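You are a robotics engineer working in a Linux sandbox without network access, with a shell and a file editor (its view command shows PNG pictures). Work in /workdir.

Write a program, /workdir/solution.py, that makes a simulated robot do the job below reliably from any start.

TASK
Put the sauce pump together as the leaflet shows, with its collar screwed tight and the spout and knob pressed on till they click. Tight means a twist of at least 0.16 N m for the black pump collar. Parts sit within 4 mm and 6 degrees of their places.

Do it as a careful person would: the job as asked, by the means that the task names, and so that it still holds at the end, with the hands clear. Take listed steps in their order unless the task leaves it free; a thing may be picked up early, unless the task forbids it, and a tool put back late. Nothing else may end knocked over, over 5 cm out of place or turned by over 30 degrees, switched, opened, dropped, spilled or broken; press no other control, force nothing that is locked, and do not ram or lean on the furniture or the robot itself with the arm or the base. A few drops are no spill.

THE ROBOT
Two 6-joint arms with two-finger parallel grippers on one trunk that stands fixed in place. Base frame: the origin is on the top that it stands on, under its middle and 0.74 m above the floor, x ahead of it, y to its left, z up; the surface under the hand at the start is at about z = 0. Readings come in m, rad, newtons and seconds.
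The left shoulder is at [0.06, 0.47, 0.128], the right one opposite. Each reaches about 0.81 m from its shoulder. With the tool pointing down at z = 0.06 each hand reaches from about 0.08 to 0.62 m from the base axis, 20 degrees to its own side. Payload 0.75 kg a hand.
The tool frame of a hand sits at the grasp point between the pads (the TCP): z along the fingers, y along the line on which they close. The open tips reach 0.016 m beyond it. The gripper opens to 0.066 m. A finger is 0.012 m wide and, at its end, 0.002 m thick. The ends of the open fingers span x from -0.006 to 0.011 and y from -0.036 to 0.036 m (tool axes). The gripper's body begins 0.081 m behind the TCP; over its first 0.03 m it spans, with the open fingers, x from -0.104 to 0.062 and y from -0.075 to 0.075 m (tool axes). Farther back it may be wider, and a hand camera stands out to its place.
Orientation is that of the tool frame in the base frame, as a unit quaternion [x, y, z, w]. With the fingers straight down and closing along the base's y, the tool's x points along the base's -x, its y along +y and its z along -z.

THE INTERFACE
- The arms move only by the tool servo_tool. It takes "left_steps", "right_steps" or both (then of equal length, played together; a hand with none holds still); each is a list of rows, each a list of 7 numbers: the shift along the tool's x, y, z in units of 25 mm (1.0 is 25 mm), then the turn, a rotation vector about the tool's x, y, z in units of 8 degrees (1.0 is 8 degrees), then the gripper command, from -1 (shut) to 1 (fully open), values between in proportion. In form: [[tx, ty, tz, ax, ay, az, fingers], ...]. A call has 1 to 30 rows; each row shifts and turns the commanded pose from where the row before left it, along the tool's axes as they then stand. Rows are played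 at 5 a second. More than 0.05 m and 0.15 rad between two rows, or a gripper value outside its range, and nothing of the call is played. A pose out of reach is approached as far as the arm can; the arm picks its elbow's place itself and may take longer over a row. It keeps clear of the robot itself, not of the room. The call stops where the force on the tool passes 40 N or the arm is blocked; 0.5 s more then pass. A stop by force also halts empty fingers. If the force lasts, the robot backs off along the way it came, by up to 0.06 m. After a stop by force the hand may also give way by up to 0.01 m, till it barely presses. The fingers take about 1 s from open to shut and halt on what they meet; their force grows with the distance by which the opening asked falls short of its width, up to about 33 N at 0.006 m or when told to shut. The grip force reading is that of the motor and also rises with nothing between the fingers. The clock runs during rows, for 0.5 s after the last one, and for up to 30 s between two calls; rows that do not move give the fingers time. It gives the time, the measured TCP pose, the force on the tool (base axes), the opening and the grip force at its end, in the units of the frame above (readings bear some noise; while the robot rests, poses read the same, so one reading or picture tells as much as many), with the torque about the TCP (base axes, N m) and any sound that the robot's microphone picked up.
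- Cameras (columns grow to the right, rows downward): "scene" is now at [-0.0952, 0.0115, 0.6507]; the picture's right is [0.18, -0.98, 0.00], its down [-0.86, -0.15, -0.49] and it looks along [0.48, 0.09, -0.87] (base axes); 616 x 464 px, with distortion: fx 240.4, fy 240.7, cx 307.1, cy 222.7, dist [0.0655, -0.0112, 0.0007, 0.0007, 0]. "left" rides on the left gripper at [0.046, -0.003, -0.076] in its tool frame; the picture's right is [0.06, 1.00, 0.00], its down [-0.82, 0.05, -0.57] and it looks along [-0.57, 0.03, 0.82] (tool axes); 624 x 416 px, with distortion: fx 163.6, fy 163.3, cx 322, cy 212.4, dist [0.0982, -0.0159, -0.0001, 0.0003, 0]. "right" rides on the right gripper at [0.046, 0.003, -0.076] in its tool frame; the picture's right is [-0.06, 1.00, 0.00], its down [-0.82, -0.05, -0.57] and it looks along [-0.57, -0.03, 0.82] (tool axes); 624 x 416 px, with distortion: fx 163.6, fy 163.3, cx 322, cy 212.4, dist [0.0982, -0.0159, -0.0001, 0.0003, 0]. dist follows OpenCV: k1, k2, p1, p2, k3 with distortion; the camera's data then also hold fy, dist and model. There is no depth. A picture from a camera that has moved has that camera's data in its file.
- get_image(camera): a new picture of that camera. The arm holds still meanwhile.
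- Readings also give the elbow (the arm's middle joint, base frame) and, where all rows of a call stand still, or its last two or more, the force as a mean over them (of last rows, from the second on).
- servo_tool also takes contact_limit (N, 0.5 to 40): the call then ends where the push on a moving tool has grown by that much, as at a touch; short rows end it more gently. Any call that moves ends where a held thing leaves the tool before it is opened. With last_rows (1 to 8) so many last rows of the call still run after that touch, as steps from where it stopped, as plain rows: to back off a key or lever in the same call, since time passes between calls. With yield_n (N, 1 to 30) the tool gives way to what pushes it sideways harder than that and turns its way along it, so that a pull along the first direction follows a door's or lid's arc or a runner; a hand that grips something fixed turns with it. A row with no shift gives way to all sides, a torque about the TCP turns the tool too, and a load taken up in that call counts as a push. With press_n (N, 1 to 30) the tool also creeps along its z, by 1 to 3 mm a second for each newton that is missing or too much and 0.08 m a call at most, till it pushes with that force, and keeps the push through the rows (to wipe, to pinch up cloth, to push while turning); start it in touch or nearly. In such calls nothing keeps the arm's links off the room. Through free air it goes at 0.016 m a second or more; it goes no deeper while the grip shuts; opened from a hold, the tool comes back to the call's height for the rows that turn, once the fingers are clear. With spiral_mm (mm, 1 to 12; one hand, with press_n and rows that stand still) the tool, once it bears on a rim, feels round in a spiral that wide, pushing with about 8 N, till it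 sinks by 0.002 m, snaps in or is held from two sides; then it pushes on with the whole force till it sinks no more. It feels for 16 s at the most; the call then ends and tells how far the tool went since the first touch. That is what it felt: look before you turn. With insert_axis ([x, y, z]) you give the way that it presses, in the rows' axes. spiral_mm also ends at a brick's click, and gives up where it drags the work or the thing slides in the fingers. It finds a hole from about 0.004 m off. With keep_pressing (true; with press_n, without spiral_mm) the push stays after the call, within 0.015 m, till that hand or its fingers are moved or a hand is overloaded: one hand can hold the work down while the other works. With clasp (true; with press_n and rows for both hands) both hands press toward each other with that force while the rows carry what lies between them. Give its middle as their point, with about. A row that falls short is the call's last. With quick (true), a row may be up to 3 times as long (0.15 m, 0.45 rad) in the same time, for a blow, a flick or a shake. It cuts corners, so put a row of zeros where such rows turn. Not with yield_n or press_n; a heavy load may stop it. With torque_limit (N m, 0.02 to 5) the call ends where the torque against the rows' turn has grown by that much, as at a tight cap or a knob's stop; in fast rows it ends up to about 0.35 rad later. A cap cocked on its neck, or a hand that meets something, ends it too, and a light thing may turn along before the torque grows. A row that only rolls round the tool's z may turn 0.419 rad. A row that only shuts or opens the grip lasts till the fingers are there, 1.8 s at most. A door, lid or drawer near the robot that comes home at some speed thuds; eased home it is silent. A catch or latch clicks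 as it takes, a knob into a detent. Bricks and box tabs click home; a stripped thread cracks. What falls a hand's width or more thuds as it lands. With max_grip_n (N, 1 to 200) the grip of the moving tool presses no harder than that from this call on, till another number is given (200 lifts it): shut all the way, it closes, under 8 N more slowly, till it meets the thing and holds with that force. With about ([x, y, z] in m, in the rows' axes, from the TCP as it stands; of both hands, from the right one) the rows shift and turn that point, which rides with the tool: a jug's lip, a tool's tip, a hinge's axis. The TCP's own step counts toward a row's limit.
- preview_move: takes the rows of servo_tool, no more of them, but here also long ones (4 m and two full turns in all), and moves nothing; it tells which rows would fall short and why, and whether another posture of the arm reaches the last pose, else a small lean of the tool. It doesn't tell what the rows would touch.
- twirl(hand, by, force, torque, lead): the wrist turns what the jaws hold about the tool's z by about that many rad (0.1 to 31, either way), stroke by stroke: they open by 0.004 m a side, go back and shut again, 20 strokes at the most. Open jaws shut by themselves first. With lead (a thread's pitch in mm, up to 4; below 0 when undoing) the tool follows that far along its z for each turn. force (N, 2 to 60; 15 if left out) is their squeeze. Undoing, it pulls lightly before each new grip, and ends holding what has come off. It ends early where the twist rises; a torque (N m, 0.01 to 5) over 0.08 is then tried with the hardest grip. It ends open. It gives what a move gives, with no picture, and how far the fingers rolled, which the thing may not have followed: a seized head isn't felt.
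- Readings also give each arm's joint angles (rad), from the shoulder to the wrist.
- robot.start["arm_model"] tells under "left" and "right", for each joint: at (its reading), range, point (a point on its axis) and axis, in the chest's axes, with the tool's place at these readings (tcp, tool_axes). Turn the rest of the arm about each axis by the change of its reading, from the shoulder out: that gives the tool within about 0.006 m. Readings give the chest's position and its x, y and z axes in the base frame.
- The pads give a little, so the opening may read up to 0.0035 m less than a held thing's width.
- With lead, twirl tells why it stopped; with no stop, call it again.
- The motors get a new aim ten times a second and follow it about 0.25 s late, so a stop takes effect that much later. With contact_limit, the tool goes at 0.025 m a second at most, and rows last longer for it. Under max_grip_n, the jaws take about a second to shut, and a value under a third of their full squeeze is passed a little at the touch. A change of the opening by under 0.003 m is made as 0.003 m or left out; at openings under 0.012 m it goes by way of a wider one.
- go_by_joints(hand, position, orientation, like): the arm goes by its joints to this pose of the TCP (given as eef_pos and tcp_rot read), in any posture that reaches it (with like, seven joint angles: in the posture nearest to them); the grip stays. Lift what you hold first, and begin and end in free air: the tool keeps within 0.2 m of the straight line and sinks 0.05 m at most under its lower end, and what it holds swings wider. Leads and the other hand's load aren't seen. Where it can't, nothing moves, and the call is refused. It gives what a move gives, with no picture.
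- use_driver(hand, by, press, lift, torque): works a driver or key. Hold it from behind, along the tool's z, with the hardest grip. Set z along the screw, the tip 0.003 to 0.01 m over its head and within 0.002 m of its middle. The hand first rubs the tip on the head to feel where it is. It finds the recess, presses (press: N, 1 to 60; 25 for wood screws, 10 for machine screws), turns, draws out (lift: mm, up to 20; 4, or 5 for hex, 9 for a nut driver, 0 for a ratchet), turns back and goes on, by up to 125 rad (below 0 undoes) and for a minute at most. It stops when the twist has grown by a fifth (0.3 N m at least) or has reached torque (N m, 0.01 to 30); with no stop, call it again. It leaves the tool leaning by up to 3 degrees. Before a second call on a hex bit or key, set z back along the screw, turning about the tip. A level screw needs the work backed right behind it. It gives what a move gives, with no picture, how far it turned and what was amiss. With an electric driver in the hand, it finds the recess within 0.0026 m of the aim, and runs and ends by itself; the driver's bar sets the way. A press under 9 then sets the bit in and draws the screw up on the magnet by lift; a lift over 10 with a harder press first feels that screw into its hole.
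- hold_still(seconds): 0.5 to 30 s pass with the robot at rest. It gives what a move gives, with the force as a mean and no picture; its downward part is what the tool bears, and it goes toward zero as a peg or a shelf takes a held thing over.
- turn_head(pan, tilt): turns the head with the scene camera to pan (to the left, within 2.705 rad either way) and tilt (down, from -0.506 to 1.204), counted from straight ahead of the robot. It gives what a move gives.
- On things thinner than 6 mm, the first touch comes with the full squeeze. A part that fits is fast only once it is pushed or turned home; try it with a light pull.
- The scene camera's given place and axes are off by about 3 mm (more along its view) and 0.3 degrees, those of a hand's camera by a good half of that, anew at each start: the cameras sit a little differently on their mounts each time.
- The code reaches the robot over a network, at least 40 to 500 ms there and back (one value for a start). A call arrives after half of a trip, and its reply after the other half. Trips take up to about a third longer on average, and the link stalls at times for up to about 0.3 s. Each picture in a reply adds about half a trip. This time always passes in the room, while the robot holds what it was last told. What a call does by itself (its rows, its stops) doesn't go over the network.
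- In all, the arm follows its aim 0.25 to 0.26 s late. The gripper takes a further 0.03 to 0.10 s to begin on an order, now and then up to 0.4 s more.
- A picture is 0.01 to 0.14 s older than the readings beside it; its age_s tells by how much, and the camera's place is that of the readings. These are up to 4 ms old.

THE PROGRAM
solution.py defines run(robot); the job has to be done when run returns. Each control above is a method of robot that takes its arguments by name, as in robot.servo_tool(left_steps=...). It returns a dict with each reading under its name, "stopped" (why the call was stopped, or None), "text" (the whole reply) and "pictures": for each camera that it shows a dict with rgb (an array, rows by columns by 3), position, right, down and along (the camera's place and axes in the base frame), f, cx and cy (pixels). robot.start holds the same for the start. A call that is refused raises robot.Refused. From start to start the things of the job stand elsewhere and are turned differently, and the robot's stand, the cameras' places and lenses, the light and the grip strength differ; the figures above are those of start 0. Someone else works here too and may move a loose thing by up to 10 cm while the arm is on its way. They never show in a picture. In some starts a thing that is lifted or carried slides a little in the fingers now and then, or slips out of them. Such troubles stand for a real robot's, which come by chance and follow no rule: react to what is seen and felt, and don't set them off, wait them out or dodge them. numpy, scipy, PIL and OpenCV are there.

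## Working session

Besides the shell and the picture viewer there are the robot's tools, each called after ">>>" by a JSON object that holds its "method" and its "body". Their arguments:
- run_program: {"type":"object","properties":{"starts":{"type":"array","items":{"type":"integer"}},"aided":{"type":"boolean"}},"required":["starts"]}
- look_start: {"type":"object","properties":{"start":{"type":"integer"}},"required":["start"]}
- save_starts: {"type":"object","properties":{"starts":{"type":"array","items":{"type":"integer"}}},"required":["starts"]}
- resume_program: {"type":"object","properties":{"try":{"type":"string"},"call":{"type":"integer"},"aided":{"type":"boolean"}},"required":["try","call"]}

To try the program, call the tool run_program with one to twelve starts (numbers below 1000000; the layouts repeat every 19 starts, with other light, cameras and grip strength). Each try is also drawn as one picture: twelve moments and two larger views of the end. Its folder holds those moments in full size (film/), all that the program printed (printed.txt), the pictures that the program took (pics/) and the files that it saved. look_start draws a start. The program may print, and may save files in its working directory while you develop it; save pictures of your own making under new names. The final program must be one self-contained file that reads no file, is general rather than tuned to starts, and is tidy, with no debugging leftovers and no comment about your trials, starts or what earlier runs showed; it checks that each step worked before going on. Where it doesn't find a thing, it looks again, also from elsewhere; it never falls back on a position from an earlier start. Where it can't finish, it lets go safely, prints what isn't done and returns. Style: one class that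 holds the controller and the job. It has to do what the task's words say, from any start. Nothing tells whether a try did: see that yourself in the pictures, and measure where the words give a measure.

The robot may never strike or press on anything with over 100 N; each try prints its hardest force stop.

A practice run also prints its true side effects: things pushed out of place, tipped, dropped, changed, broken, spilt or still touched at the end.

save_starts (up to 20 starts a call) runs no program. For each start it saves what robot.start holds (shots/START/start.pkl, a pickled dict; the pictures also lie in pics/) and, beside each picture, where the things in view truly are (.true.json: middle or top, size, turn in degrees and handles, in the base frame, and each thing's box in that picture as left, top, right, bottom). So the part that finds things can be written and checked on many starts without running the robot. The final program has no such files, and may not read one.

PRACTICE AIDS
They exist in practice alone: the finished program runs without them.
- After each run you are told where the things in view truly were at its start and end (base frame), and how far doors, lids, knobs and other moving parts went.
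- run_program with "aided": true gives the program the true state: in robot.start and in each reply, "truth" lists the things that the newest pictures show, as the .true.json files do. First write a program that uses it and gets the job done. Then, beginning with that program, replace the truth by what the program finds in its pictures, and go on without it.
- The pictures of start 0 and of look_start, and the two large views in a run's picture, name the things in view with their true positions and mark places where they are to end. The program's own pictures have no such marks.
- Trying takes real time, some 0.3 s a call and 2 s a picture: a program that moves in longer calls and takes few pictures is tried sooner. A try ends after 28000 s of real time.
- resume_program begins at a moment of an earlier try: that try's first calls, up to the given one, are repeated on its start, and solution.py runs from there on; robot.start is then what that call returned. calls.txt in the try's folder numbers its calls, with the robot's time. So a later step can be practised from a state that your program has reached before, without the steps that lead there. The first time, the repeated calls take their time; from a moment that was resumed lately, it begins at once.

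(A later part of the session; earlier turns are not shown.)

```bash
cd /workdir; cat src/g_plan.py src/d_filter.py
```

```text
    # --------------------------------------------------------------------------------- planning

    def reach_cost(self, hand, tool, lift, opening=0.0):
        """How awkward it is to work at a pose, to rise from it and to back away from it (inf: impossible)."""
        if tool[2, 2] > 0.2 or (over_table := (hand_balls(tool, opening) @ [0, 0, 1, -1]).min()) < -0.001:
            return np.inf
        costs = []
        for pose in (tool, shifted(tool, lift * UP), tool @ frame(-STANDOFF * UP)):
            joints = self.joints_for(hand, pose)
            if joints is None:
                return np.inf
            near_limits = (1 - np.minimum(joints - LOWEST, HIGHEST - joints) / [0.3, 0.3, 0.4, 0.5, 0.3, 0.3]).clip(0)
            costs.append((near_limits ** 2).sum() + joints ** 2 @ [0, 0, 0, 0.2, 0, 0.02])
        return max(costs) + max(0, 1 - over_table / 0.003)

    def crowding_cost(self, hand, tool, lift, name, pose, own):
        """How near the arm comes to other things when it works on a part at this pose (inf: it would touch)."""
        hold, carried = hold_of(name, inverse(pose) @ tool), (name, inverse(tool) @ pose)
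        path = [self.joints_for(hand, shifted(tool, by * UP)) for by in (0, lift / 2, lift)]
        path += [self.joints_for(hand, tool @ frame(-by * UP)) for by in (STANDOFF / 2, STANDOFF)]
        if (any(joints is None for joints in path) or self.room(hand, path, hold.opening, but=[name]).min() < -0.001
                or self.room(hand, path[:1], hold.width + 0.004, but=[name])[0] < -0.001):
            return np.inf
        gap = min(self.room(hand, path, hold.opening, but=[name, *own, None]).min(),
                  self.room(hand, path[2:3], hold.opening, carried, but=[*own, None])[0] + 0.01)
        return 2 * max(0, 1 - gap / 0.03) ** 2

    def placing(self, name, hand, grasp, goals):
        """The best of the goals for a part in this grasp, which matters less for a stopover.
        A round part may be spun at will."""
        bases = {goal.base: self.pose(goal.base) for goal in goals}
        style, opening = grasp_cost(name, grasp), hold_of(name, grasp).opening
        options = [(self.reach_cost(hand, bases[goal.base] @ anchor @ grasp, goal.gates[0] + HOVER, opening)
                    + goal.cost + (style if goal.base else min(style, 1 + 0.1 * style)), goal, anchor)
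                   for goal in goals for spin in ([0] if SHAPES[name].period else HEADINGS)
                   for anchor in [goal.anchor @ frame(axes=turn(2, spin))]]
        best = Bag(cost=np.inf)
        for cost, goal, anchor in sorted(options, key=lambda option: option[0]):
            if cost < best.cost:
                pose = bases[goal.base] @ anchor
                cost += self.crowding_cost(hand, pose @ grasp, goal.gates[0] + HOVER, name, pose,
                                           self.family("well") if goal.base else [])
            if cost < best.cost:
                best = Bag(**{**vars(goal), "cost": cost, "anchor": anchor, "hand": hand})
        return best

    def picking(self, name, parent, start, goals, placings):
        """The best hand and grasp to take a part from a pose to one of the goals, whose costs are kept in placings."""
        spec, own = PARTS[name], self.family(self.root(parent)) if parent else []
        lift, least = spec.gates[0] + HOVER if parent == spec.base else spec.lift, min(goal.cost for goal in goals)
        options = [(self.reach_cost(hand, start @ grasp.pose, lift, grasp.opening), hand, grasp)
                   for grasp in (off_table(grasp, start) for grasp in grasps_of(name)) for hand in SIDE]
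        best = Bag(cost=np.inf)
        for cost, hand, grasp in sorted(options, key=lambda option: option[0] + option[2].style):
            if cost + least + min(grasp.style, 1 + 0.1 * grasp.style) >= best.cost:
                continue
            if (hand, grasp.key) not in placings:
                placings[hand, grasp.key] = self.placing(name, hand, grasp.pose, goals).cost
            cost += placings[hand, grasp.key]
            if cost < best.cost:
                cost += self.crowding_cost(hand, start @ grasp.pose, lift, name, start, own)
            if cost < best.cost:
                best = Bag(cost=cost, hand=hand, grasp=grasp.pose, lift=lift)
        return best

    def plan(self, name, goals):
        """The best way to take a part to one of the goals; or, if it is held, the best goal."""
        parent = self.parents[name]
        if parent in SIDE:
            return self.placing(name, parent, self.pose(parent, name), goals)
        return self.picking(name, parent, self.pose(name), goals, {})

    def touch(self, name):
        """The hand that can best press on a part's top with its fingertips, and its pose in the part's frame."""
        pose = self.pose(name)
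        options = [(self.reach_cost(hand, pose @ touch, HOVER) + 3 * (tilt - 15 * DEG) ** 2
                    + 0.1 * np.linalg.norm(untwist(inverse(self.pose(hand)) @ pose @ touch)), hand, touch)
                   for heading in HEADINGS for tilt in np.arange(1, 6) * 7.5 * DEG for hand in SIDE
                   for touch in [frame(SNAPPING[name] * UP, pointing(heading, tilt)) @ frame(-FINGERTIP)]]
        for cost, hand, touch in sorted(options, key=lambda option: option[0]):
            if cost + self.crowding_cost(hand, pose @ touch, HOVER, name, pose, self.family("well")) < np.inf:
                return hand, touch
        raise Trouble(f"neither hand can press on the {name}")

    def vantage(self, places, views):
        """The first of these places that a hand's camera can see from above, and otherwise than in these views,
        with that hand and its pose. It keeps well over other things, since what is lost may lie on them."""
        hands = [hand for hand in SIDE if not self.held(hand)]
        for place in places:
            eyes = np.array([self.pose(view.eye)[:3, 3] - place for view in views])
            eyes /= np.linalg.norm(eyes, axis=1)[:, None]
            options = []
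            for hand, heading, tilt, distance in product(hands, HEADINGS, (-0.4, -0.2, 0), (0.22, 0.27, 0.33)):
                ray = pointing(heading, tilt) @ turn(1, -42 * DEG) @ UP
                eye = place - distance * ray
                tool = frame(eye, pointing(heading, tilt)) @ frame(-self.anchors[EYES[hand]][:3, 3])
                cost = self.reach_cost(hand, tool, 0) + 6 * distance + 2 * max((eyes @ -ray).max(), 0.7)
                if cost < np.inf and tool[2, 3] > 0.16:
                    options.append((cost + 20 * max(0, 0.1 - self.gap(tool[None, :3, 3])[0]), hand, tool, eye))
            for _, hand, tool, eye in sorted(options, key=lambda option: option[0]):
                in_view = self.gap(np.linspace(place, eye, 40)[6:]).min() > 0
                if in_view and self.room(hand, [self.joints_for(hand, tool)])[0] > 0.025:
                    return place, hand, tool
        raise Trouble("neither hand can look there")

    def stroke(self):
        """The hand and the run of grasps that turn the collar clockwise best."""
        pose, hold, best = self.pose("collar"), PARTS["collar"].holds[0], (-np.inf, None, None)
        for hand in SIDE:
            for tilt in np.arange(0, 31, 6) * DEG:
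                run = []
                for heading in np.arange(540, 0, -15) * DEG:
                    tool = pose @ grasp_of(hold, heading, tilt)
                    cost = self.reach_cost(hand, tool, 0) + 0.5 * tilt
                    if cost < np.inf:
                        cost += self.crowding_cost(hand, tool, 0, "collar", pose, self.family("well"))
                    joints = self.joints_for(hand, tool)
                    if cost == np.inf or run and np.abs(joints - run[-1][2]).max() > 0.5:
                        run = []
                    if cost < np.inf:
                        run = run[-14:] + [(heading, cost, joints)]
                    for first in range(len(run) - 2):
                        merit = np.log(run[first][0] - heading) - 2 * max(cost for _, cost, _ in run[first:])
                        if merit > best[0]:
                            best = (merit, hand, [grasp_of(hold, angle, tilt)
                                                  for angle in np.arange(run[first][0], heading - DEG, -STROKE_STEP)])
        if best[1] is None:
            raise Trouble("neither hand can turn the collar")
        return best[1:]

    def seats(self, name):
        """Where a part belongs. The well takes the body either way round."""
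        spec = PARTS[name]
        return [Bag(base=spec.base, anchor=frame(axes=turn(2, yaw)) @ spec.seat, gates=spec.gates, cost=0)
                for yaw in ((0, np.pi) if name == "body" else (0,))]

    def later_cost(self, anchor):
        """How awkward the later steps will be, if the body goes into the well this way round."""
        saved = self.snapshot()
        self.put("body", "well", anchor, spread(0, 0))
        barrel = mapped(self.pose("body"), PARTS["body"].holds[0].place)
        cost = 10 * max(0, min(np.linalg.norm((barrel - place)[:2]) for place in SHOULDER.values()) - 0.48)
        for name, spec in list(PARTS.items())[1:]:
            if name in self.known():
                cost += min(self.plan(name, self.seats(name)).cost, 2 * AWKWARD)
            self.put(name, spec.base, spec.seat, spread(0, 0))
        self.restore(saved)
        return cost

    def stopovers(self, name, rest=np.eye(4)):
        """Free places on the table where a part can be set down, resting in this way."""
        spots = np.mgrid[0.14:0.4:0.02, -0.3:0.31:0.02, :1].reshape(3, -1).T
        goals = []
        for yaw in HEADINGS[::3] if SHAPES[name].period or abs(rest[2, 2]) < 0.99 else [0]:
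            pose = frame(axes=turn(2, yaw)) @ rest
            skin = mapped(pose, SHAPES[name].skin)
            gaps = self.gap((spots[:, None] + skin).reshape(-1, 3), [name])
            free = spots[gaps.reshape(len(spots), -1).min(1) > 0.035]
            for centre in (self.pose(name)[:3, 3], (0.2, 0, 0), (0.25, 0.25, 0), (0.25, -0.25, 0)) if len(free) else ():
                anchor = shifted(pose, free[np.argmin(np.linalg.norm(free - centre, axis=1))])
                goals.append(Bag(base=None, anchor=anchor, gates=[0.004], cost=0))
        return goals

    def goals(self, name):
        """The seats of a part and, as long as the way is awkward, stopovers at which it is ever less upright.
        With each attempt, a stopover has to promise more."""
        goals, toll = self.seats(name), 0.7 * AWKWARD * self.attempts[name]
        if name == "body":
            later = [self.later_cost(seat.anchor) for seat in goals]
            for seat, cost in zip(goals, later):
                seat.cost = cost - min(later)
        for count, rest in enumerate(SHAPES[name].rests):
            if self.plan(name, goals).cost < AWKWARD * (1 + 6 * count):
                break
            stopovers, placings = self.stopovers(name, rest), {}
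            for goal in stopovers:
                goal.cost = self.picking(name, None, goal.anchor, goals, placings).cost + toll
            goals += [goal for goal in stopovers if goal.cost < np.inf]
        return goals

    def chosen(self, name, goals):
        """The best way to one of the goals. Failing all, a held part is laid down with the fingers pointing down."""
        way, parent = self.plan(name, goals), self.parents[name]
        if way.cost == np.inf and parent in SIDE and name not in self.clicked:
            pose = frame(axes=pointing(0, 0)) @ self.pose(name, parent)
            lowest = min(mapped(pose, SHAPES[name].skin)[:, 2].min(), -FINGERTIP[2])
            way = self.plan(name, self.stopovers(name, frame((pose[2, 3] - lowest) * UP, pose[:3, :3])))
        if way.cost == np.inf:
            if parent is None:
                self.lose(name)
            raise Trouble(f"neither hand can take the {name} to its place")
        return way
def grasp_of(hold, heading, tilt):
    """The tool's pose in a part's frame."""
    return frame(hold.place, hold.axes @ pointing(heading, tilt)) @ frame(-PAD)


def hold_of(name, grasp):
    """The hold of a part that a grasp takes."""
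    pads = mapped(grasp, PAD)
    return min(PARTS[name].holds, key=lambda hold: np.linalg.norm(hold.place - pads))


@lru_cache(None)
def grasps_of(name):
    """The grasps in which nothing but the pads meets a part. Those that are alike share a key."""
    grasps = []
    for (index, hold), heading, tilt in product(enumerate(PARTS[name].holds), HEADINGS, TILTS):
        grasp = grasp_of(hold, heading, tilt)
        balls = np.vstack([hand_balls(grasp, opening) for opening in (hold.opening, hold.width + 0.004)])
        if np.all(clearance(SHAPES[name], balls[:, :3]) > balls[:, 3] - 0.0005):
            grasps.append(Bag(pose=grasp, opening=hold.opening, balls=balls, style=grasp_cost(name, grasp),
                              key=(index, heading * SHAPES[name].period, tilt)))
    return grasps


def off_table(grasp, pose):
    """A grasp of a part at this pose, drawn back a little where the fingertips would touch the table."""
    depth = (grasp.balls @ np.r_[pose[2, :3], -1]).min() + pose[2, 3]
    return grasp if depth > 0 else Bag(**{**vars(grasp), "pose": grasp.pose @ frame(max(depth, -0.003) * UP)})


def grasp_cost(name, grasp):
    """How far a grasp is from the one that suits a part best."""
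    spec = PARTS[name]
    heading, tilt = np.arctan2(-grasp[0, 1], grasp[1, 1]), np.arctan2(-grasp[2, 0], -grasp[2, 2])
    aside = np.linalg.norm(hold_of(name, grasp).place - spec.holds[0].place)
    return spec.veer(heading) + 3 * (tilt - spec.tilt) ** 2 + 150 * aside


class Trouble(Exception):
    """A step did not go as it should."""


class PumpFitter:
    """Estimates where things are, plans and plays the arms' moves, and does the job."""

    def __init__(self, robot):
        self.robot = robot
        self.random = np.random.default_rng(0)
        self.readings, self.joints, self.wishes, self.aims, self.astray = {}, {}, {}, {}, set(SIDE)
        self.grips, self.holds = dict.fromkeys(SIDE, FULL_OPENING), {}
        self.ways = {hand: np.zeros(6) for hand in SIDE}
        self.trims = {hand: np.zeros(6) for hand in SIDE}
        self.slots, size = {}, 0
        for name in (*SIDE, *EYES.values(), *THINGS, *PAST_EYES):
            self.slots[name] = slice(size, size + (24 if name in SIDE else 6))
            size = self.slots[name].stop
        self.state, self.cov = np.zeros(size), np.zeros((size, size))
        self.parents, self.anchors = {}, dict.fromkeys(THINGS, frame(-UP))
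        self.merits = {name: float(name in STOWED) for name in SOUGHT}
        self.album, self.traces = [], {}
        self.step, self.attempts, self.done, self.clicked = None, dict.fromkeys(STEPS, 0), set(), set()
        for name, anchor in STOWED.items():
            self.put(name, "holder", anchor, spread(0.7, (0.6, 0.6, 2)))
        self.note(robot.start)
        for camera in EYES:
            view = picture(camera, robot.start["pictures"][camera])
            if camera in SIDE:
                self.cov[self.slots[camera], self.slots[camera]] = np.diag(ARM_ERRORS ** 2)
                self.put(view.eye, camera, inverse(self.read_pose(camera)) @ view.read, spread((1.3, 1.3, 2.5), 0.2))
                # The open fingers in its picture tell how the camera sits on the hand.
                self.accept(self.fitted(view, [camera], self.cov))
            else:
                self.put(view.eye, None, view.read, spread((2.5, 2.5, 4), 0.3))

    # ----------------------------------------------------------------------------------- filter

    def read_pose(self, hand):
        return frame(self.readings[hand + "_eef_pos"], Rotation.from_quat(self.readings[hand + "_tcp_rot"]).as_matrix())

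    def note(self, reply):
        """Takes in the readings of a reply."""
        self.readings.update(reply)
        self.listen(reply)
        for hand in SIDE:
            self.follow(hand, self.read_pose(hand))
        for hand in SIDE:
            name = self.held(hand)
            if name and self.readings[hand + "_gripper_width"] < 0.6 * self.holds[hand].width:
                self.lose(name)
                self.lose_aim(hand)
                raise Trouble(f"the {name} has slipped out of the fingers")
        return reply

    def listen(self, reply):
        if self.step in SNAPPING and any(sound in str(reply.get("heard")) for sound in ("snap", "click")):
            self.clicked.add(self.step)
        return reply

    def follow(self, hand, pose):
        """Sets a hand's joints from its pose as read; what was learnt of its wobble fades as it moves."""
        joints = np.delete(self.readings[hand + "_joint angles"], 2)
        for _ in range(3):
            tool, points, axes = chain(hand, joints)
            rates = adjoint(inverse(tool)) @ np.r_[np.cross(points, axes).T, axes.T]
            miss = untwist(inverse(tool) @ pose)
            joints = joints + np.linalg.solve(rates.T @ rates + 1e-6 * np.eye(6), rates.T @ miss)
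        keep = np.exp(-2 * np.linalg.norm(joints - self.joints.get(hand, joints)))
        wobble = slice(self.slots[hand].stop - 6, self.slots[hand].stop)
        self.state[wobble] *= keep
        self.cov[wobble] *= keep
        self.cov[:, wobble] *= keep
        self.cov[wobble, wobble] += np.diag((1 - keep ** 2) * ARM_ERRORS[-6:] ** 2)
        self.joints[hand] = joints

    def held(self, hand):
        return next((name for name in PARTS if self.parents.get(name) == hand), None)

    def load(self, hand):
        return PARTS[self.held(hand)].mass if self.held(hand) else 0.0

    def known(self):
        return [name for name in THINGS if self.root(name) in self.parents]

    def root(self, name):
        """The outermost thing that a thing sits in or on, or the thing itself."""
        return self.root(self.parents[name]) if self.parents.get(name) in THINGS else name

    def family(self, root):
        """A thing and all that sits in or on it."""
        return [root] + [name for child in THINGS if self.parents.get(child) == root for name in self.family(child)]

    def true_tool(self, hand, joints, state=None):
        """Where the tool truly is at these joint readings, and how that follows from the arm's errors."""
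        stand, offsets, flex, wobble = (self.state if state is None else state)[self.slots[hand]].reshape(4, 6)
        torques = weight_torques(hand, joints, self.load(hand))
        tool, points, axes = chain(hand, joints + offsets + flex * torques)
        shoulder = frame(SHOULDER[hand])
        tool = shoulder @ twist(stand) @ inverse(shoulder) @ tool @ twist(wobble)
        columns = np.r_[np.cross(points, axes).T, axes.T]
        return tool, np.c_[adjoint(shoulder), columns, columns * torques, adjoint(tool)]

    def joints_for(self, hand, tool, slack=0.0):
        """The joint readings at which the tool truly has this pose, or None where it is out of reach."""
        stand, offsets, flex, wobble = self.state[self.slots[hand]].reshape(4, 6)
        shoulder = frame(SHOULDER[hand])
        joints = solve(hand, shoulder @ inverse(shoulder @ twist(stand)) @ tool @ inverse(twist(wobble)), slack)
        return None if joints is None else joints - offsets - flex * weight_torques(hand, joints, self.load(hand))

    def located(self, name, state=None):
        """The pose of a hand, camera or thing, and how its small motions follow from the state's."""
        state = self.state if state is None else state
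        if name is None:
            return np.eye(4), np.zeros((6, len(state)))
        pose, rates = self.located(self.parents.get(name), state)
        if name in SIDE:
            pose, rates[:, self.slots[name]] = self.true_tool(name, self.joints[name], state)
        else:
            pose = pose @ self.anchors[name] @ twist(state[self.slots[name]])
            rates[:, self.slots[name]] = adjoint(pose)
        return pose, rates

    def pose(self, name, within=None):
        return inverse(self.located(within)[0]) @ self.located(name)[0]

    def put(self, name, parent, anchor, doubt):
        """Starts a fresh estimate of a thing, in its parent's frame (None is the table)."""
        slot = self.slots[name]
        self.parents[name], self.anchors[name] = parent, anchor
        self.state[slot] = self.cov[slot] = self.cov[:, slot] = 0
        self.cov[slot, slot] = np.diag(doubt ** 2)

    def snapshot(self):
        return self.parents.copy(), self.anchors.copy(), self.state.copy(), self.cov.copy()

    def restore(self, snapshot):
        self.parents, self.anchors, self.state, self.cov = (item.copy() for item in snapshot)

    def attach(self, name, parent):
        """From now on the thing moves with this parent."""
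        (pose, rates), (base, base_rates) = self.located(name), self.located(parent)
        change = np.eye(len(self.state))
        change[self.slots[name]] = adjoint(inverse(pose)) @ (rates - base_rates)
        self.cov = change @ self.cov @ change.T
        self.parents[name], self.anchors[name] = parent, inverse(base) @ pose
        self.state[self.slots[name]] = 0

    def ground(self, name):
        """Corrects the pose of a thing that seems to be sunk in the table."""
        for _ in range(3):
            pose, rates = self.located(name)
            point = min(mapped(pose, SHAPES[name].skin), key=lambda point: point[2])
            rise = np.r_[UP, np.cross(point, UP)] @ rates
            self.state -= self.cov @ rise * min(point[2], 0) / (rise @ self.cov @ rise + (0.1 * MM) ** 2)

    def doubt(self, name):
        """Has a thing sought anew, beginning round its last place."""
        self.traces[name], self.merits[name] = self.pose(name), 0.0

    def lose(self, name):
        self.doubt(name)
        self.done.discard(name)
        del self.parents[name]

    def loosened(self, name, doubt=None):
        """The covariance if a thing may have moved: about the pads if it is held, else about its foot."""
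        pose, parent = self.pose(name), self.parents[name]
        if doubt is None:
            doubt = SLIDE if parent in SIDE else MISFIT if parent else NUDGE
        pivot = self.pose(parent) @ frame(PAD) if parent in SIDE else frame(pose[:3, 3])
        effect = adjoint(inverse(pose) @ pivot) * doubt
        cov = self.cov.copy()
        cov[self.slots[name], self.slots[name]] += effect @ effect.T
        return cov
```

```bash
cd /workdir; cat src/e_vision.py
```

```text
    # ----------------------------------------------------------------------------------- vision

    def shoot(self, camera):
        view = picture(camera, self.listen(self.robot.get_image(camera=camera))["pictures"][camera])
        if camera in SIDE:
            self.follow(camera, view.read @ inverse(self.anchors[view.eye]))
            view.mask = finger_mask(view, self.pose(view.eye, camera), self.readings[camera + "_gripper_width"])
        else:
            self.anchors[view.eye] = view.read
        view.balls = np.vstack([self.balls(hand, self.joints[hand]) for hand in SIDE if hand != camera])
        return view

    def balls(self, hand, joints, opening=None):
        opening = self.readings[hand + "_gripper_width"] if opening is None else opening
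        return np.vstack([hand_balls(self.true_tool(hand, joints)[0], opening), arm_balls(hand, joints)])

    def in_sight(self, view, points, state=None, but=()):
        """Whether each point (base frame) shows in the picture, with nothing known in front of it."""
        camera = self.located(view.eye, state)[0]
        eye, local = camera[:3, 3], mapped(inverse(camera), points)
        seen = (local[:, 2] > 0.015) & (np.hypot(local[:, 0], local[:, 1]) < 1.9 * local[:, 2])
        seen &= sample(view.mask, pixels(view, local), cv2.INTER_NEAREST, COVERED) != COVERED
        for name in (*self.known(), None):
            if name not in but and seen.any():
                back = inverse(self.located(name, state)[0])
                seen[seen] = ~blocked(SHAPES[name or "stand"], mapped(back, points[seen]), mapped(back, eye))
        rays, centres = points[seen] - eye, view.balls[:, :3] - eye
        lengths = np.linalg.norm(rays, axis=1)[:, None]
        along = (rays / lengths @ centres.T).clip(0, lengths)
        aside = (centres ** 2).sum(1) - 2 * along * (rays / lengths @ centres.T) + along ** 2
        seen[seen] = (aside > view.balls[:, 3] ** 2).all(1)
        return seen

    def marks(self, view, names, state):
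        """The points on these things' edges that should show in the picture."""
        eye, count, parts = self.located(view.eye, state)[0][:3, 3], 10, []
        for index, name in enumerate(names):
            pose = self.located(name, state)[0]
            points, steps = edge_points(SHAPES[name], mapped(inverse(pose), eye), count)
            parts.append((points, steps, np.full(len(points), index), mapped(pose, points)))
        points, steps, owners, world = map(np.concatenate, zip(*parts))
        seen = self.in_sight(view, world, state)
        return Bag(names=names, points=points[seen], steps=steps[seen], owners=owners[seen],
                   edges=np.flatnonzero(seen) // count)

    def projected(self, view, marks, state):
        """Where the marks show, their normals and weights, and how they move with their things' poses."""
        camera, camera_rates = self.located(view.eye, state)
        located = [self.located(name, state) for name in marks.names]
        poses = np.array([inverse(camera) @ pose for pose, _ in located])
        axes = poses[marks.owners, :3, :3]
        local = np.einsum("nij,nj->ni", axes, marks.points) + poses[marks.owners, :3, 3]
        places = pixels(view, local)
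        slopes = np.stack([pixels(view, local + 1e-5 * axes[..., k]) - places for k in range(3)], -1) / 1e-5
        along = np.einsum("nij,nj->ni", slopes, marks.steps)
        lengths = np.linalg.norm(along, axis=1) + 1e-9
        return Bag(places=places, normals=along[:, ::-1] * [1, -1] / lengths[:, None],
                   weights=np.minimum(lengths / 4, 1), scales=view.focal[0] / np.linalg.norm(local, axis=1),
                   slopes=np.concatenate([slopes, np.cross(marks.points[:, None], slopes)], -1),
                   rates=np.array([adjoint(inverse(pose)) @ (rates - camera_rates) for pose, rates in located]))

    def guesses(self, view, marks, cov):
        """Changes of the state, as likely as cov says, that lay the marks on edges of the picture."""
        shown = self.projected(view, marks, self.state)
        values, vectors = np.linalg.eigh(cov)
        root = vectors * np.sqrt(values.clip(0))
        moves = np.einsum("nij,njk->nik", shown.slopes, (shown.rates @ root)[marks.owners])
        basis = np.linalg.eigh(np.einsum("n,nij,nik->jk", shown.weights, moves, moves, optimize=True))[1][:, :-8:-1]
        moves = (moves @ basis).astype(np.float32)
        squares = (moves ** 2).sum(1)
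        reach = np.sqrt(shown.weights @ squares ** 2 / (shown.weights @ squares + 1e-9)) + 1e-3
        if reach.max() < 1.3:
            return []
        crowd = self.random.normal(0, 1.3, (2500, len(reach))) * (reach > 0.5)
        pull = 0.004 * np.sqrt(shown.weights.sum())
        for blur in (4, 2.5, 2.5, 1.5, 1.5, 1, 1):
            if blur > 1.5 * reach.max():
                continue
            places = shown.places.astype(np.float32) + np.tensordot(crowd.astype(np.float32), moves, (1, 2))
            scores = edge_match(view, blur, places, shown.normals) @ shown.weights - pull * (crowd ** 2).sum(1)
            best = distinct(crowd * reach, scores, 1.3 * blur, 30)
            leaders, crowd = crowd[best], np.repeat(crowd[best], 30, axis=0)
            crowd += self.random.normal(size=crowd.shape) * np.minimum(0.5 * blur / reach, 0.4) * (reach > 0.5)
            crowd[::30] = leaders
        return list(leaders[:5] @ (root @ basis).T)

    def refined(self, view, names, cov, step, wide=2.0):
        """Fits the things to the picture's edges from a guessed step of the state (an iterated Kalman update)."""
        marks = self.marks(view, names, self.state + step)
        count, edges = len(names), np.unique(marks.edges, return_inverse=True)[1]
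        member = np.eye(count)[marks.owners]
        same_edge = np.eye(edges.max(initial=0) + 1)[edges]
        gain, shares, surety = np.zeros((6 * count, 6 * count)), np.zeros(count), np.zeros(count)
        pulls = np.zeros(6 * count)
        rates = np.zeros((6 * count, len(step)))
        for width in (wide, 0.65 * wide, 0.8, 0.8) if len(edges) else ():
            shown = self.projected(view, marks, self.state + step)
            rates = shown.rates.reshape(6 * count, -1)
            slopes = np.einsum("nk,ni,nij->nkj", member, shown.normals, shown.slopes).reshape(len(edges), -1)
            peaks = edge_peaks(view, shown.places, shown.normals, 2.5 * width + 1)
            prior, start = rates @ cov @ rates.T, slopes @ (rates @ step)
            bias = 0.25 ** 2 + (shown.scales * np.array([SHAPES[name].blur for name in names])[marks.owners]) ** 2
            offsets = np.zeros(len(edges))
            for _ in range(4):
                found, sure = nearest_edges(peaks, offsets, width)
                weights = shown.weights * sure / (0.7 * width) ** 2
                # The points of one edge share an error of the model, so they count as less than their sum.
                shared = same_edge.T @ (slopes * weights[:, None])
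                total = same_edge.T @ weights + same_edge.sum(0) / (same_edge.T @ bias)
                weighted = weights[:, None] * (slopes - same_edge @ (shared / total[:, None]))
                information = weighted.T @ slopes
                solved = np.linalg.solve(np.eye(6 * count) + information @ prior,
                                         np.c_[weighted.T @ (found + start), information])
                pulls, gain = solved[:, 0], solved[:, 1:]
                offsets = slopes @ (prior @ pulls) - start
            step = cov @ (rates.T @ pulls)
            shares, surety = member.T @ shown.weights, member.T @ (shown.weights * sure)
        strain = pulls @ rates @ step
        return Bag(step=step, cov=cov, rates=rates, gain=gain, score=(surety - 0.35 * shares).sum() - 0.15 * strain,
                   shares=dict(zip(names, shares)), sure=dict(zip(names, surety / (shares + 1e-9))))

    def fitted(self, view, names, cov):
        marks = self.marks(view, names, self.state)
        steps = [np.zeros_like(self.state)] + (self.guesses(view, marks, cov) if len(marks.points) > 8 else [])
        return max((self.refined(view, names, cov, step) for step in steps), key=lambda fit: fit.score)

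    def accept(self, fit):
        spill = fit.cov @ fit.rates.T
        cov = fit.cov - spill @ fit.gain @ spill.T
        self.state, self.cov = self.state + fit.step, (cov + cov.T) / 2

    def hue(self, view, name, state, unseen=0):
        """How well the picture's colours suit a thing: from -1 to 1, or unseen where they do not show."""
        pose, camera, votes = self.located(name, state)[0], self.located(view.eye, state)[0], [[], []]
        for colour, sign, points, inner in SHAPES[name].spots:
            points = mapped(pose, points)
            seen = self.in_sight(view, points, state, [name] * int(inner))
            if seen.mean() > 0.3:
                places = pixels(view, mapped(inverse(camera), points[seen]))
                votes[sign < 0].append(sign * sample(colour_map(view, colour), places).mean())
        return min(np.mean(votes[0] or unseen), min(votes[1], default=1) + 0.5)

    def judged(self, view, fit):
        """Adds to a fit, for each thing that shows enough of itself, how surely it is there (0 to 1)."""
        fit.verdicts = {name: sure + 0.3 * min(self.hue(view, name, self.state + fit.step), 0) * SHAPES[name].vivid
                        for name, sure in fit.sure.items() if fit.shares[name] > 6}
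        return fit

    def support(self, name, *fits):
        """How well these fits bear out where a thing is, with all that it carries (nan: it does not show)."""
        votes = [(fit.verdicts[kin], fit.shares[kin])
                 for fit in fits for kin in self.family(name) if kin in fit.verdicts]
        return np.average([verdict for verdict, _ in votes], weights=[share for _, share in votes]) if votes else np.nan

    def refitted(self, view, fit, name):
        """The fit, or a clearly better one in which this thing has moved, or has swung between the pads."""
        start = anchor = self.anchors[name]
        for swing in SWINGS if self.parents[name] == self.parents[view.eye] in SIDE else [0]:
            if not swing or self.support(name, fit) < CERTAIN + 0.04:
                self.anchors[name] = frame(PAD, turn(1, swing)) @ frame(-PAD) @ start
                other = self.judged(view, self.fitted(view, self.known(), self.loosened(name)))
                if (other.score > fit.score + 2 + 0.04 * sum(other.shares[kin] for kin in self.family(name))
                        and not self.support(name, other) < self.support(name, fit) + 0.03):
                    fit, anchor = other, self.anchors[name]
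        self.anchors[name] = anchor
        return fit

    def look(self, camera, *watched):
        """Takes a picture and learns from it; watched things are also sought a little way off."""
        view = self.shoot(camera)
        names, view.verdicts = self.known(), {}
        if not names:
            return view
        fit = self.judged(view, self.fitted(view, names, self.cov))
        for name in watched:
            # What has been fitted stays put, and what should be hidden must not be drawn onto other edges.
            if (name in names and name not in self.done
                    and (self.parents[name] == camera or self.support(name, fit) >= 0)):
                fit = self.refitted(view, fit, name)
        view.verdicts, view.shares = fit.verdicts, fit.shares
        trusted = [name for name in names if view.verdicts.get(name, 0) > SURE]
        for name in trusted:
            self.merits[name] = max(self.merits[name], view.verdicts[name])
        if trusted:
            self.accept(self.refined(view, trusted, fit.cov, fit.step))
        if camera not in SIDE:
            poses = {name: self.pose(name, view.eye) for name in names if view.verdicts.get(name, 1) > SURE}
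            self.album.append(Bag(read=view.read, tones=view.tones, poses=poses))
        return view

    def news(self, view, name):
        """Marks as stale what the picture shares with those that the head took before this thing was lost,
        but for the thing itself. In a copy (its rest), the edges of known things are stale too."""
        change = np.full(view.mask.shape, 99, np.float32)
        for old in self.album:
            if name in old.poses and np.allclose(old.read, view.read, atol=3e-4):
                difference = np.abs(cv2.GaussianBlur(view.tones - old.tones, (0, 0), 0.8)).mean(2)
                difference = cv2.GaussianBlur(difference, (0, 0), 1.5)
                skin = np.vstack([mapped(old.poses[kin], SHAPES[kin].skin)
                                  for kin in self.family(name) if kin in old.poses])
                cv2.fillPoly(difference, [cv2.convexHull(pixels(view, skin).round().astype(np.int32))], 99)
                change = np.minimum(change, difference)
        view.mask[cv2.dilate(change, np.ones((7, 7))) < 5] = STALE
        view.maps.clear()
        lines = np.zeros_like(view.mask)
        for known in self.known():
            marks = self.marks(view, [known], self.state)
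            ends = [pixels(view, mapped(self.pose(known, view.eye), marks.points + share * marks.steps))
                    for share in (-0.5, 0.5)]
            cv2.polylines(lines, np.stack(ends, 1).round().astype(np.int32), False, STALE, 2)
        view.rest = Bag(**{**vars(view), "mask": np.where(view.mask, view.mask, lines), "maps": {}})
        return view

    def sightings(self, view, root, rest, near):
        """Poses on the table at which a thing, resting in this way, would best explain the picture."""
        camera = self.pose(view.eye)
        eye, back = camera[:3, 3], inverse(camera).astype(np.float32)
        family = [(SHAPES[name], rest @ self.pose(name, root)) for name in self.family(root)]
        skin = np.vstack([mapped(pose, model.skin) for model, pose in family])
        foot, top, size = skin[:, 2].min(), skin[:, 2].max(), np.abs(skin[:, :2]).max()
        blur = 1.5 if size < 0.15 else 2.5
        pace = 2.3 * blur * (eye[2] + 0.03) / view.focal[0]
        spots = np.mgrid[-0.4:0.8:pace, -0.7:0.7:pace, :1].reshape(3, -1).T
        spots = spots[np.linalg.norm(spots[:, :2] - near[:2], axis=1) < near[2]]
        spots = spots[self.in_sight(view, spots + (foot + 0.01) * UP, but=self.family(root))
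                      | self.in_sight(view, spots + top * UP, but=self.family(root))]
        spots = spots[self.gap(spots + (foot + 0.02) * UP, self.family(root)) > 0.008]
        if not len(spots):
            return []
        bearings = np.arctan2(*(spots - eye).T[1::-1])
        distance = np.median(np.linalg.norm((spots - eye)[:, :2], axis=1))
        period = 2 * np.pi if len(family) > 1 or abs(rest[2, 2]) < 0.99 else SHAPES[root].period
        rows = []
        for aspect in np.arange(0, period + 1e-3, min(pace / size, 15 * DEG)):
            local_eye = turn(2, -aspect) @ [-distance, 0, eye[2]]
            cos, sin = (wave(bearings + aspect).astype(np.float32)[:, None] for wave in (np.cos, np.sin))

            def shown(points):
                x, y, z = points.T.astype(np.float32)
                world = np.stack([cos * x - sin * y, sin * x + cos * y, z + 0 * cos], -1)
                return pixels(view, mapped(back, world + spots[:, None].astype(np.float32)))

            def facing(points):
                return ~np.any([blocked(model, mapped(inverse(pose), points), mapped(inverse(pose), local_eye))
                                for model, pose in family], axis=0)

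            edges = [(mapped(pose, points), steps @ pose[:3, :3].T) for model, pose in family
                     for points, steps in [edge_points(model, mapped(inverse(pose), local_eye), 8)]]
            points, steps = map(np.vstack, zip(*edges))
            lengths = np.cumsum(np.linalg.norm(steps, axis=1) * facing(points))
            chosen = np.searchsorted(lengths, (np.arange(48) + 0.5) / 48 * lengths[-1])
            places = shown(points[chosen])
            along = shown(points[chosen] + steps[chosen]) - places
            normals = along[..., ::-1] * [1, -1] / (np.linalg.norm(along, axis=-1, keepdims=True) + 1e-6)
            scores = edge_match(view, blur, places, normals).mean(1) * blur / 1.5
            for colour, sign, points, inner in SHAPES[root].spots:
                points = mapped(rest, points)
                points = points[inner | facing(points)]
                votes = sign * sample(colour_map(view, colour), shown(points)).mean(1) if len(points) else -sign
                scores += 0.06 * (1 + SHAPES[root].vivid) * (votes - 1)
            best = np.argsort(-scores)[:40]
            rows.append(np.c_[scores[best], spots[best, :2], bearings[best] + aspect])
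        rows = np.vstack(rows)
        keys = np.c_[rows[:, 1:3] / pace, 4 * np.cos(rows[:, 3]) * (period > 0), 4 * np.sin(rows[:, 3]) * (period > 0)]
        rows = rows[distinct(keys, rows[:, 0], 1.6, 20)]
        return [(None, frame((x, y, 0), turn(2, yaw)) @ rest) for _, x, y, yaw in rows]

    def possible(self, name, pose):
        """Whether a thing could have this pose without being sunk in others or passing through their walls."""
        skin, family = mapped(pose, SHAPES[name].skin), self.family(name)
        walled = [blocked(SHAPES[other], points, points.mean(0)).mean() for other in self.known() if other not in family
                  for points in [mapped(inverse(self.pose(other)), skin)]]
        return self.gap(skin, family).min() > -0.006 and max(walled, default=0) < 0.15

    def candidates(self, view, name, places, doubt):
        """Fits a thing to the picture from each of these places (parent, anchor), and gives its merit there."""
        saved, family, model, rows = self.snapshot(), self.family(name), SHAPES[name], []
        for parent, anchor in places:
            for wide in (2.0 + 2 * (name == "leaflet"), 1.5):
                self.put(name, parent, anchor, spread(0, 0))
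                fit = self.refined(view, family, self.loosened(name, doubt), 0 * self.state, wide)
                anchor = anchor @ twist(fit.step[self.slots[name]])
            sure = sum(fit.sure[kin] * fit.shares[kin] for kin in family) / (sum(fit.shares.values()) + 2)
            hue = self.hue(view, name, self.state + fit.step, -model.vivid) if model.spots else 1
            if parent or self.possible(name, anchor):
                rows.append(Bag(merit=sure + 0.15 * (1 + model.vivid) * (hue - 1),
                                parent=parent, anchor=anchor, doubt=doubt, view=view))
        self.restore(saved)
        return sorted(rows, key=lambda row: -row.merit)

    def adopt(self, name, found):
        """Takes a candidate as the place of a thing on the table."""
        self.merits[name] = found.merit
        self.put(name, None, found.anchor, spread(0, 0))
        self.accept(self.refined(found.view, self.family(name), self.loosened(name), 0 * self.state))

    def find(self, view, name):
        """Seeks a thing on the table, round its last place and the same way round if it had one.
        If it is not found, all stays as it was."""
        trace = self.traces.get(name)
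        if trace is None:
            places = self.sightings(view, name, np.eye(4), WORKTOP)
        else:
            places = self.sightings(view, name, shifted(trace, trace[:3, 3] * [-1, -1, 0]), (*trace[:2, 3], 0.14))
            places = [place for place in places if name not in TWO_FACED or place[1][:3, 0] @ trace[:3, 0] > 0]
        for found in self.candidates(view, name, places, NUDGE)[:1]:
            if found.merit > max(FOUND, self.merits[name]):
                self.adopt(name, found)

    def turn_round(self, view, name):
        """Corrects a thing that a close picture shows to stand the other way round."""
        kept, turned = (self.candidates(view, name, [(None, self.pose(name) @ frame(axes=turn(2, yaw)))], NUDGE)
                        for yaw in (0, np.pi))
        if kept and turned and turned[0].merit > max(LIKELY, kept[0].merit + 0.06):
            self.adopt(name, turned[0])

    def rummage(self, views, name, centre):
        """Poses round a centre, any way up on whatever is there, that suit all the pictures best (a random search)."""
        model = SHAPES[name]
        grid = np.moveaxis(np.mgrid[-0.24:0.24:0.004, -0.24:0.24:0.004, 0:0.2:0.004], 0, -1) + [*centre[:2], 0]
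        solid = self.gap(grid.reshape(-1, 3), self.family(name)).reshape(grid.shape[:3]) < 0.002
        heights = np.float32((solid * grid[..., 2]).max(2).T)
        offsets = np.linalg.norm(model.skin - model.middle, axis=1)
        skin = np.float32(model.skin[distinct(model.skin, offsets, offsets.max() / 4, 40)])
        axes = np.float32(Rotation.from_quat(self.random.normal(size=(120000, 4))).as_matrix())
        axes = axes[np.arccos(axes[:, 2, 2].clip(-1, 1)) < max(map(lean_of, model.rests)) + 1]
        places = np.float32(self.random.uniform(-0.11, 0.11, (len(axes), 3)) + [*centre[:2], 0] - axes @ model.middle)
        points = skin @ axes.swapaxes(1, 2) + places[:, None]
        below = sample(heights, (points - grid[0, 0, 0])[..., :2] / 0.004, cv2.INTER_NEAREST)
        places[:, 2] += (below - points[..., 2]).max(1)
        for blur, kept in (3, 400), (2, 150), (2, 60), (1.5, 30), (1, 20), (1, 6):
            scores = np.concatenate([
                np.mean([rod_match(view.rest, self.pose(view.eye), model, *batch, blur) for view in views], axis=0)
                for batch in zip(np.array_split(axes, len(axes) // 2000), np.array_split(places, len(axes) // 2000))])
            scores += 30 * np.minimum((axes[:, 2] @ skin.T).min(1) + places[:, 2] + 0.003, 0)
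            best = np.argsort(-scores)[:6000]
            best = np.repeat(best[distinct(pose_keys(model, axes[best], places[best]), scores[best], 1, kept)], 100)
            noise = self.random.normal(size=(len(best), 6)) * spread(1.3 * blur, 4 * blur)
            noise[::100] = 0
            turned = axes[best] @ Rotation.from_rotvec(noise[:, 3:]).as_matrix()
            axes, places = np.float32(turned), np.float32(places[best] + noise[:, :3]
                                                          + (axes[best] - turned) @ model.middle)
        return [frame(place, Rotation.from_matrix(axes).as_matrix()) for place, axes in zip(places[::100], axes[::100])]

    def leads(self, views, name, near):
        """The likeliest places of a lost thing: in a place made for it, straight below or just above where it was,
        lying any way up on the table, or on or against something else."""
        model, trace, view = SHAPES[name], self.traces[name], views[-1]
        homes = [(seat.base, seat.anchor) for seat in self.seats(name)] if name in PARTS else []
        homes += [("holder", STOWED[name])] if name in STOWED else []
        groups = [([(base, anchor)], MISFIT) for base, anchor in homes if base in self.known()]
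        groups.append(([(None, shifted(trace, -fall * UP)) for fall in np.arange(-0.024, trace[2, 3], 0.012)], TUMBLE))
        for rest in model.rests:
            places = self.sightings(view, name, rest, near)
            groups += [(places, SETTLE), (places, TUMBLE)] if name in PARTS else [(places, NUDGE)]
        leads = [lead for group in groups for lead in self.candidates(view, name, *group)[:3]]
        centres = [trace[:2, 3] if near is WORKTOP else near[:2]]
        centres += [self.pose(ledge)[:2, 3] for ledge in ("holder", "well") if ledge in self.known()]
        centres = [centres[index] for index in distinct(np.array(centres), -np.arange(len(centres)), 0.04, 3)]
        return sorted(leads, key=lambda lead: -lead.merit)[:12] + [
            Bag(parent=None, anchor=pose, doubt=TUMBLE, view=view) for centre in centres if name in PARTS
            for pose in self.rummage(views, name, centre) if self.possible(name, pose)]

    def weigh(self, views, name, lead):
        """Fits a thing to several pictures, beginning at a lead, and notes how well they all bear it out."""
        saved, family = self.snapshot(), self.family(name)
        self.put(name, lead.parent, lead.anchor, spread(0, 0))
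        self.cov = self.loosened(name, lead.doubt)
        self.accept(self.refined(lead.view, family, self.cov, 0 * self.state))
        for view in views[::-1]:
            if view is not lead.view:
                self.accept(self.fitted(view, family, self.cov))
        fits = [self.judged(view, self.refined(view, family, 0 * self.cov, 0 * self.state, 1.0)) for view in views]
        shares = np.minimum([sum(fit.shares.values()) for fit in fits], 30)
        lead.pose, lead.outcome, lead.shown = self.pose(name), self.snapshot(), (shares > 12).sum()
        skin = mapped(lead.pose, SHAPES[name].skin)
        afloat = 0 if lead.parent else abs(np.minimum(self.gap(skin, family), skin[:, 2]).min())
        lead.middle = skin.mean(0)
        # Things seldom rest aslant, and what did not fall far still lies the same way up.
        trace = self.traces[name]
        same = abs(lean_of(lead.pose) - lean_of(trace)) < 15 * DEG and (trace - lead.pose)[2, 3] < 0.03
        rough = [rod_match(view.rest, self.pose(view.eye), SHAPES[name], lead.pose[None, :3, :3],
                           lead.pose[None, :3, 3], 1) for view in views]
        marks = np.nan_to_num([self.support(name, fit) for fit in fits]) + 0.15 * np.ravel(rough)
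        lead.merit = (shares @ marks / (shares.sum() + 6) - 0.06
                      - 20 * max(afloat - 0.004, 0) - 0.04 * (lead.doubt is TUMBLE) + 0.04 * same)
        self.restore(saved)

    def ranked(self, views, name, leads):
        """The leads that all these pictures bear out best, without doubles."""
        for lead in leads:
            self.weigh(views, name, lead)
        poses = np.array([lead.pose for lead in leads])
        keys = pose_keys(SHAPES[name], poses[:, :3, :3], poses[:, :3, 3])
        return [leads[index] for index in distinct(keys, np.array([lead.merit for lead in leads]), 1, 6)]

    def gap(self, points, but=()):
        """How far each point lies from the things (all but these) and from the robot's stand."""
        return np.min([clearance(SHAPES[name or "stand"], mapped(inverse(self.pose(name)), points))
                       for name in (*self.known(), None) if name is None or name not in but], axis=0)
```

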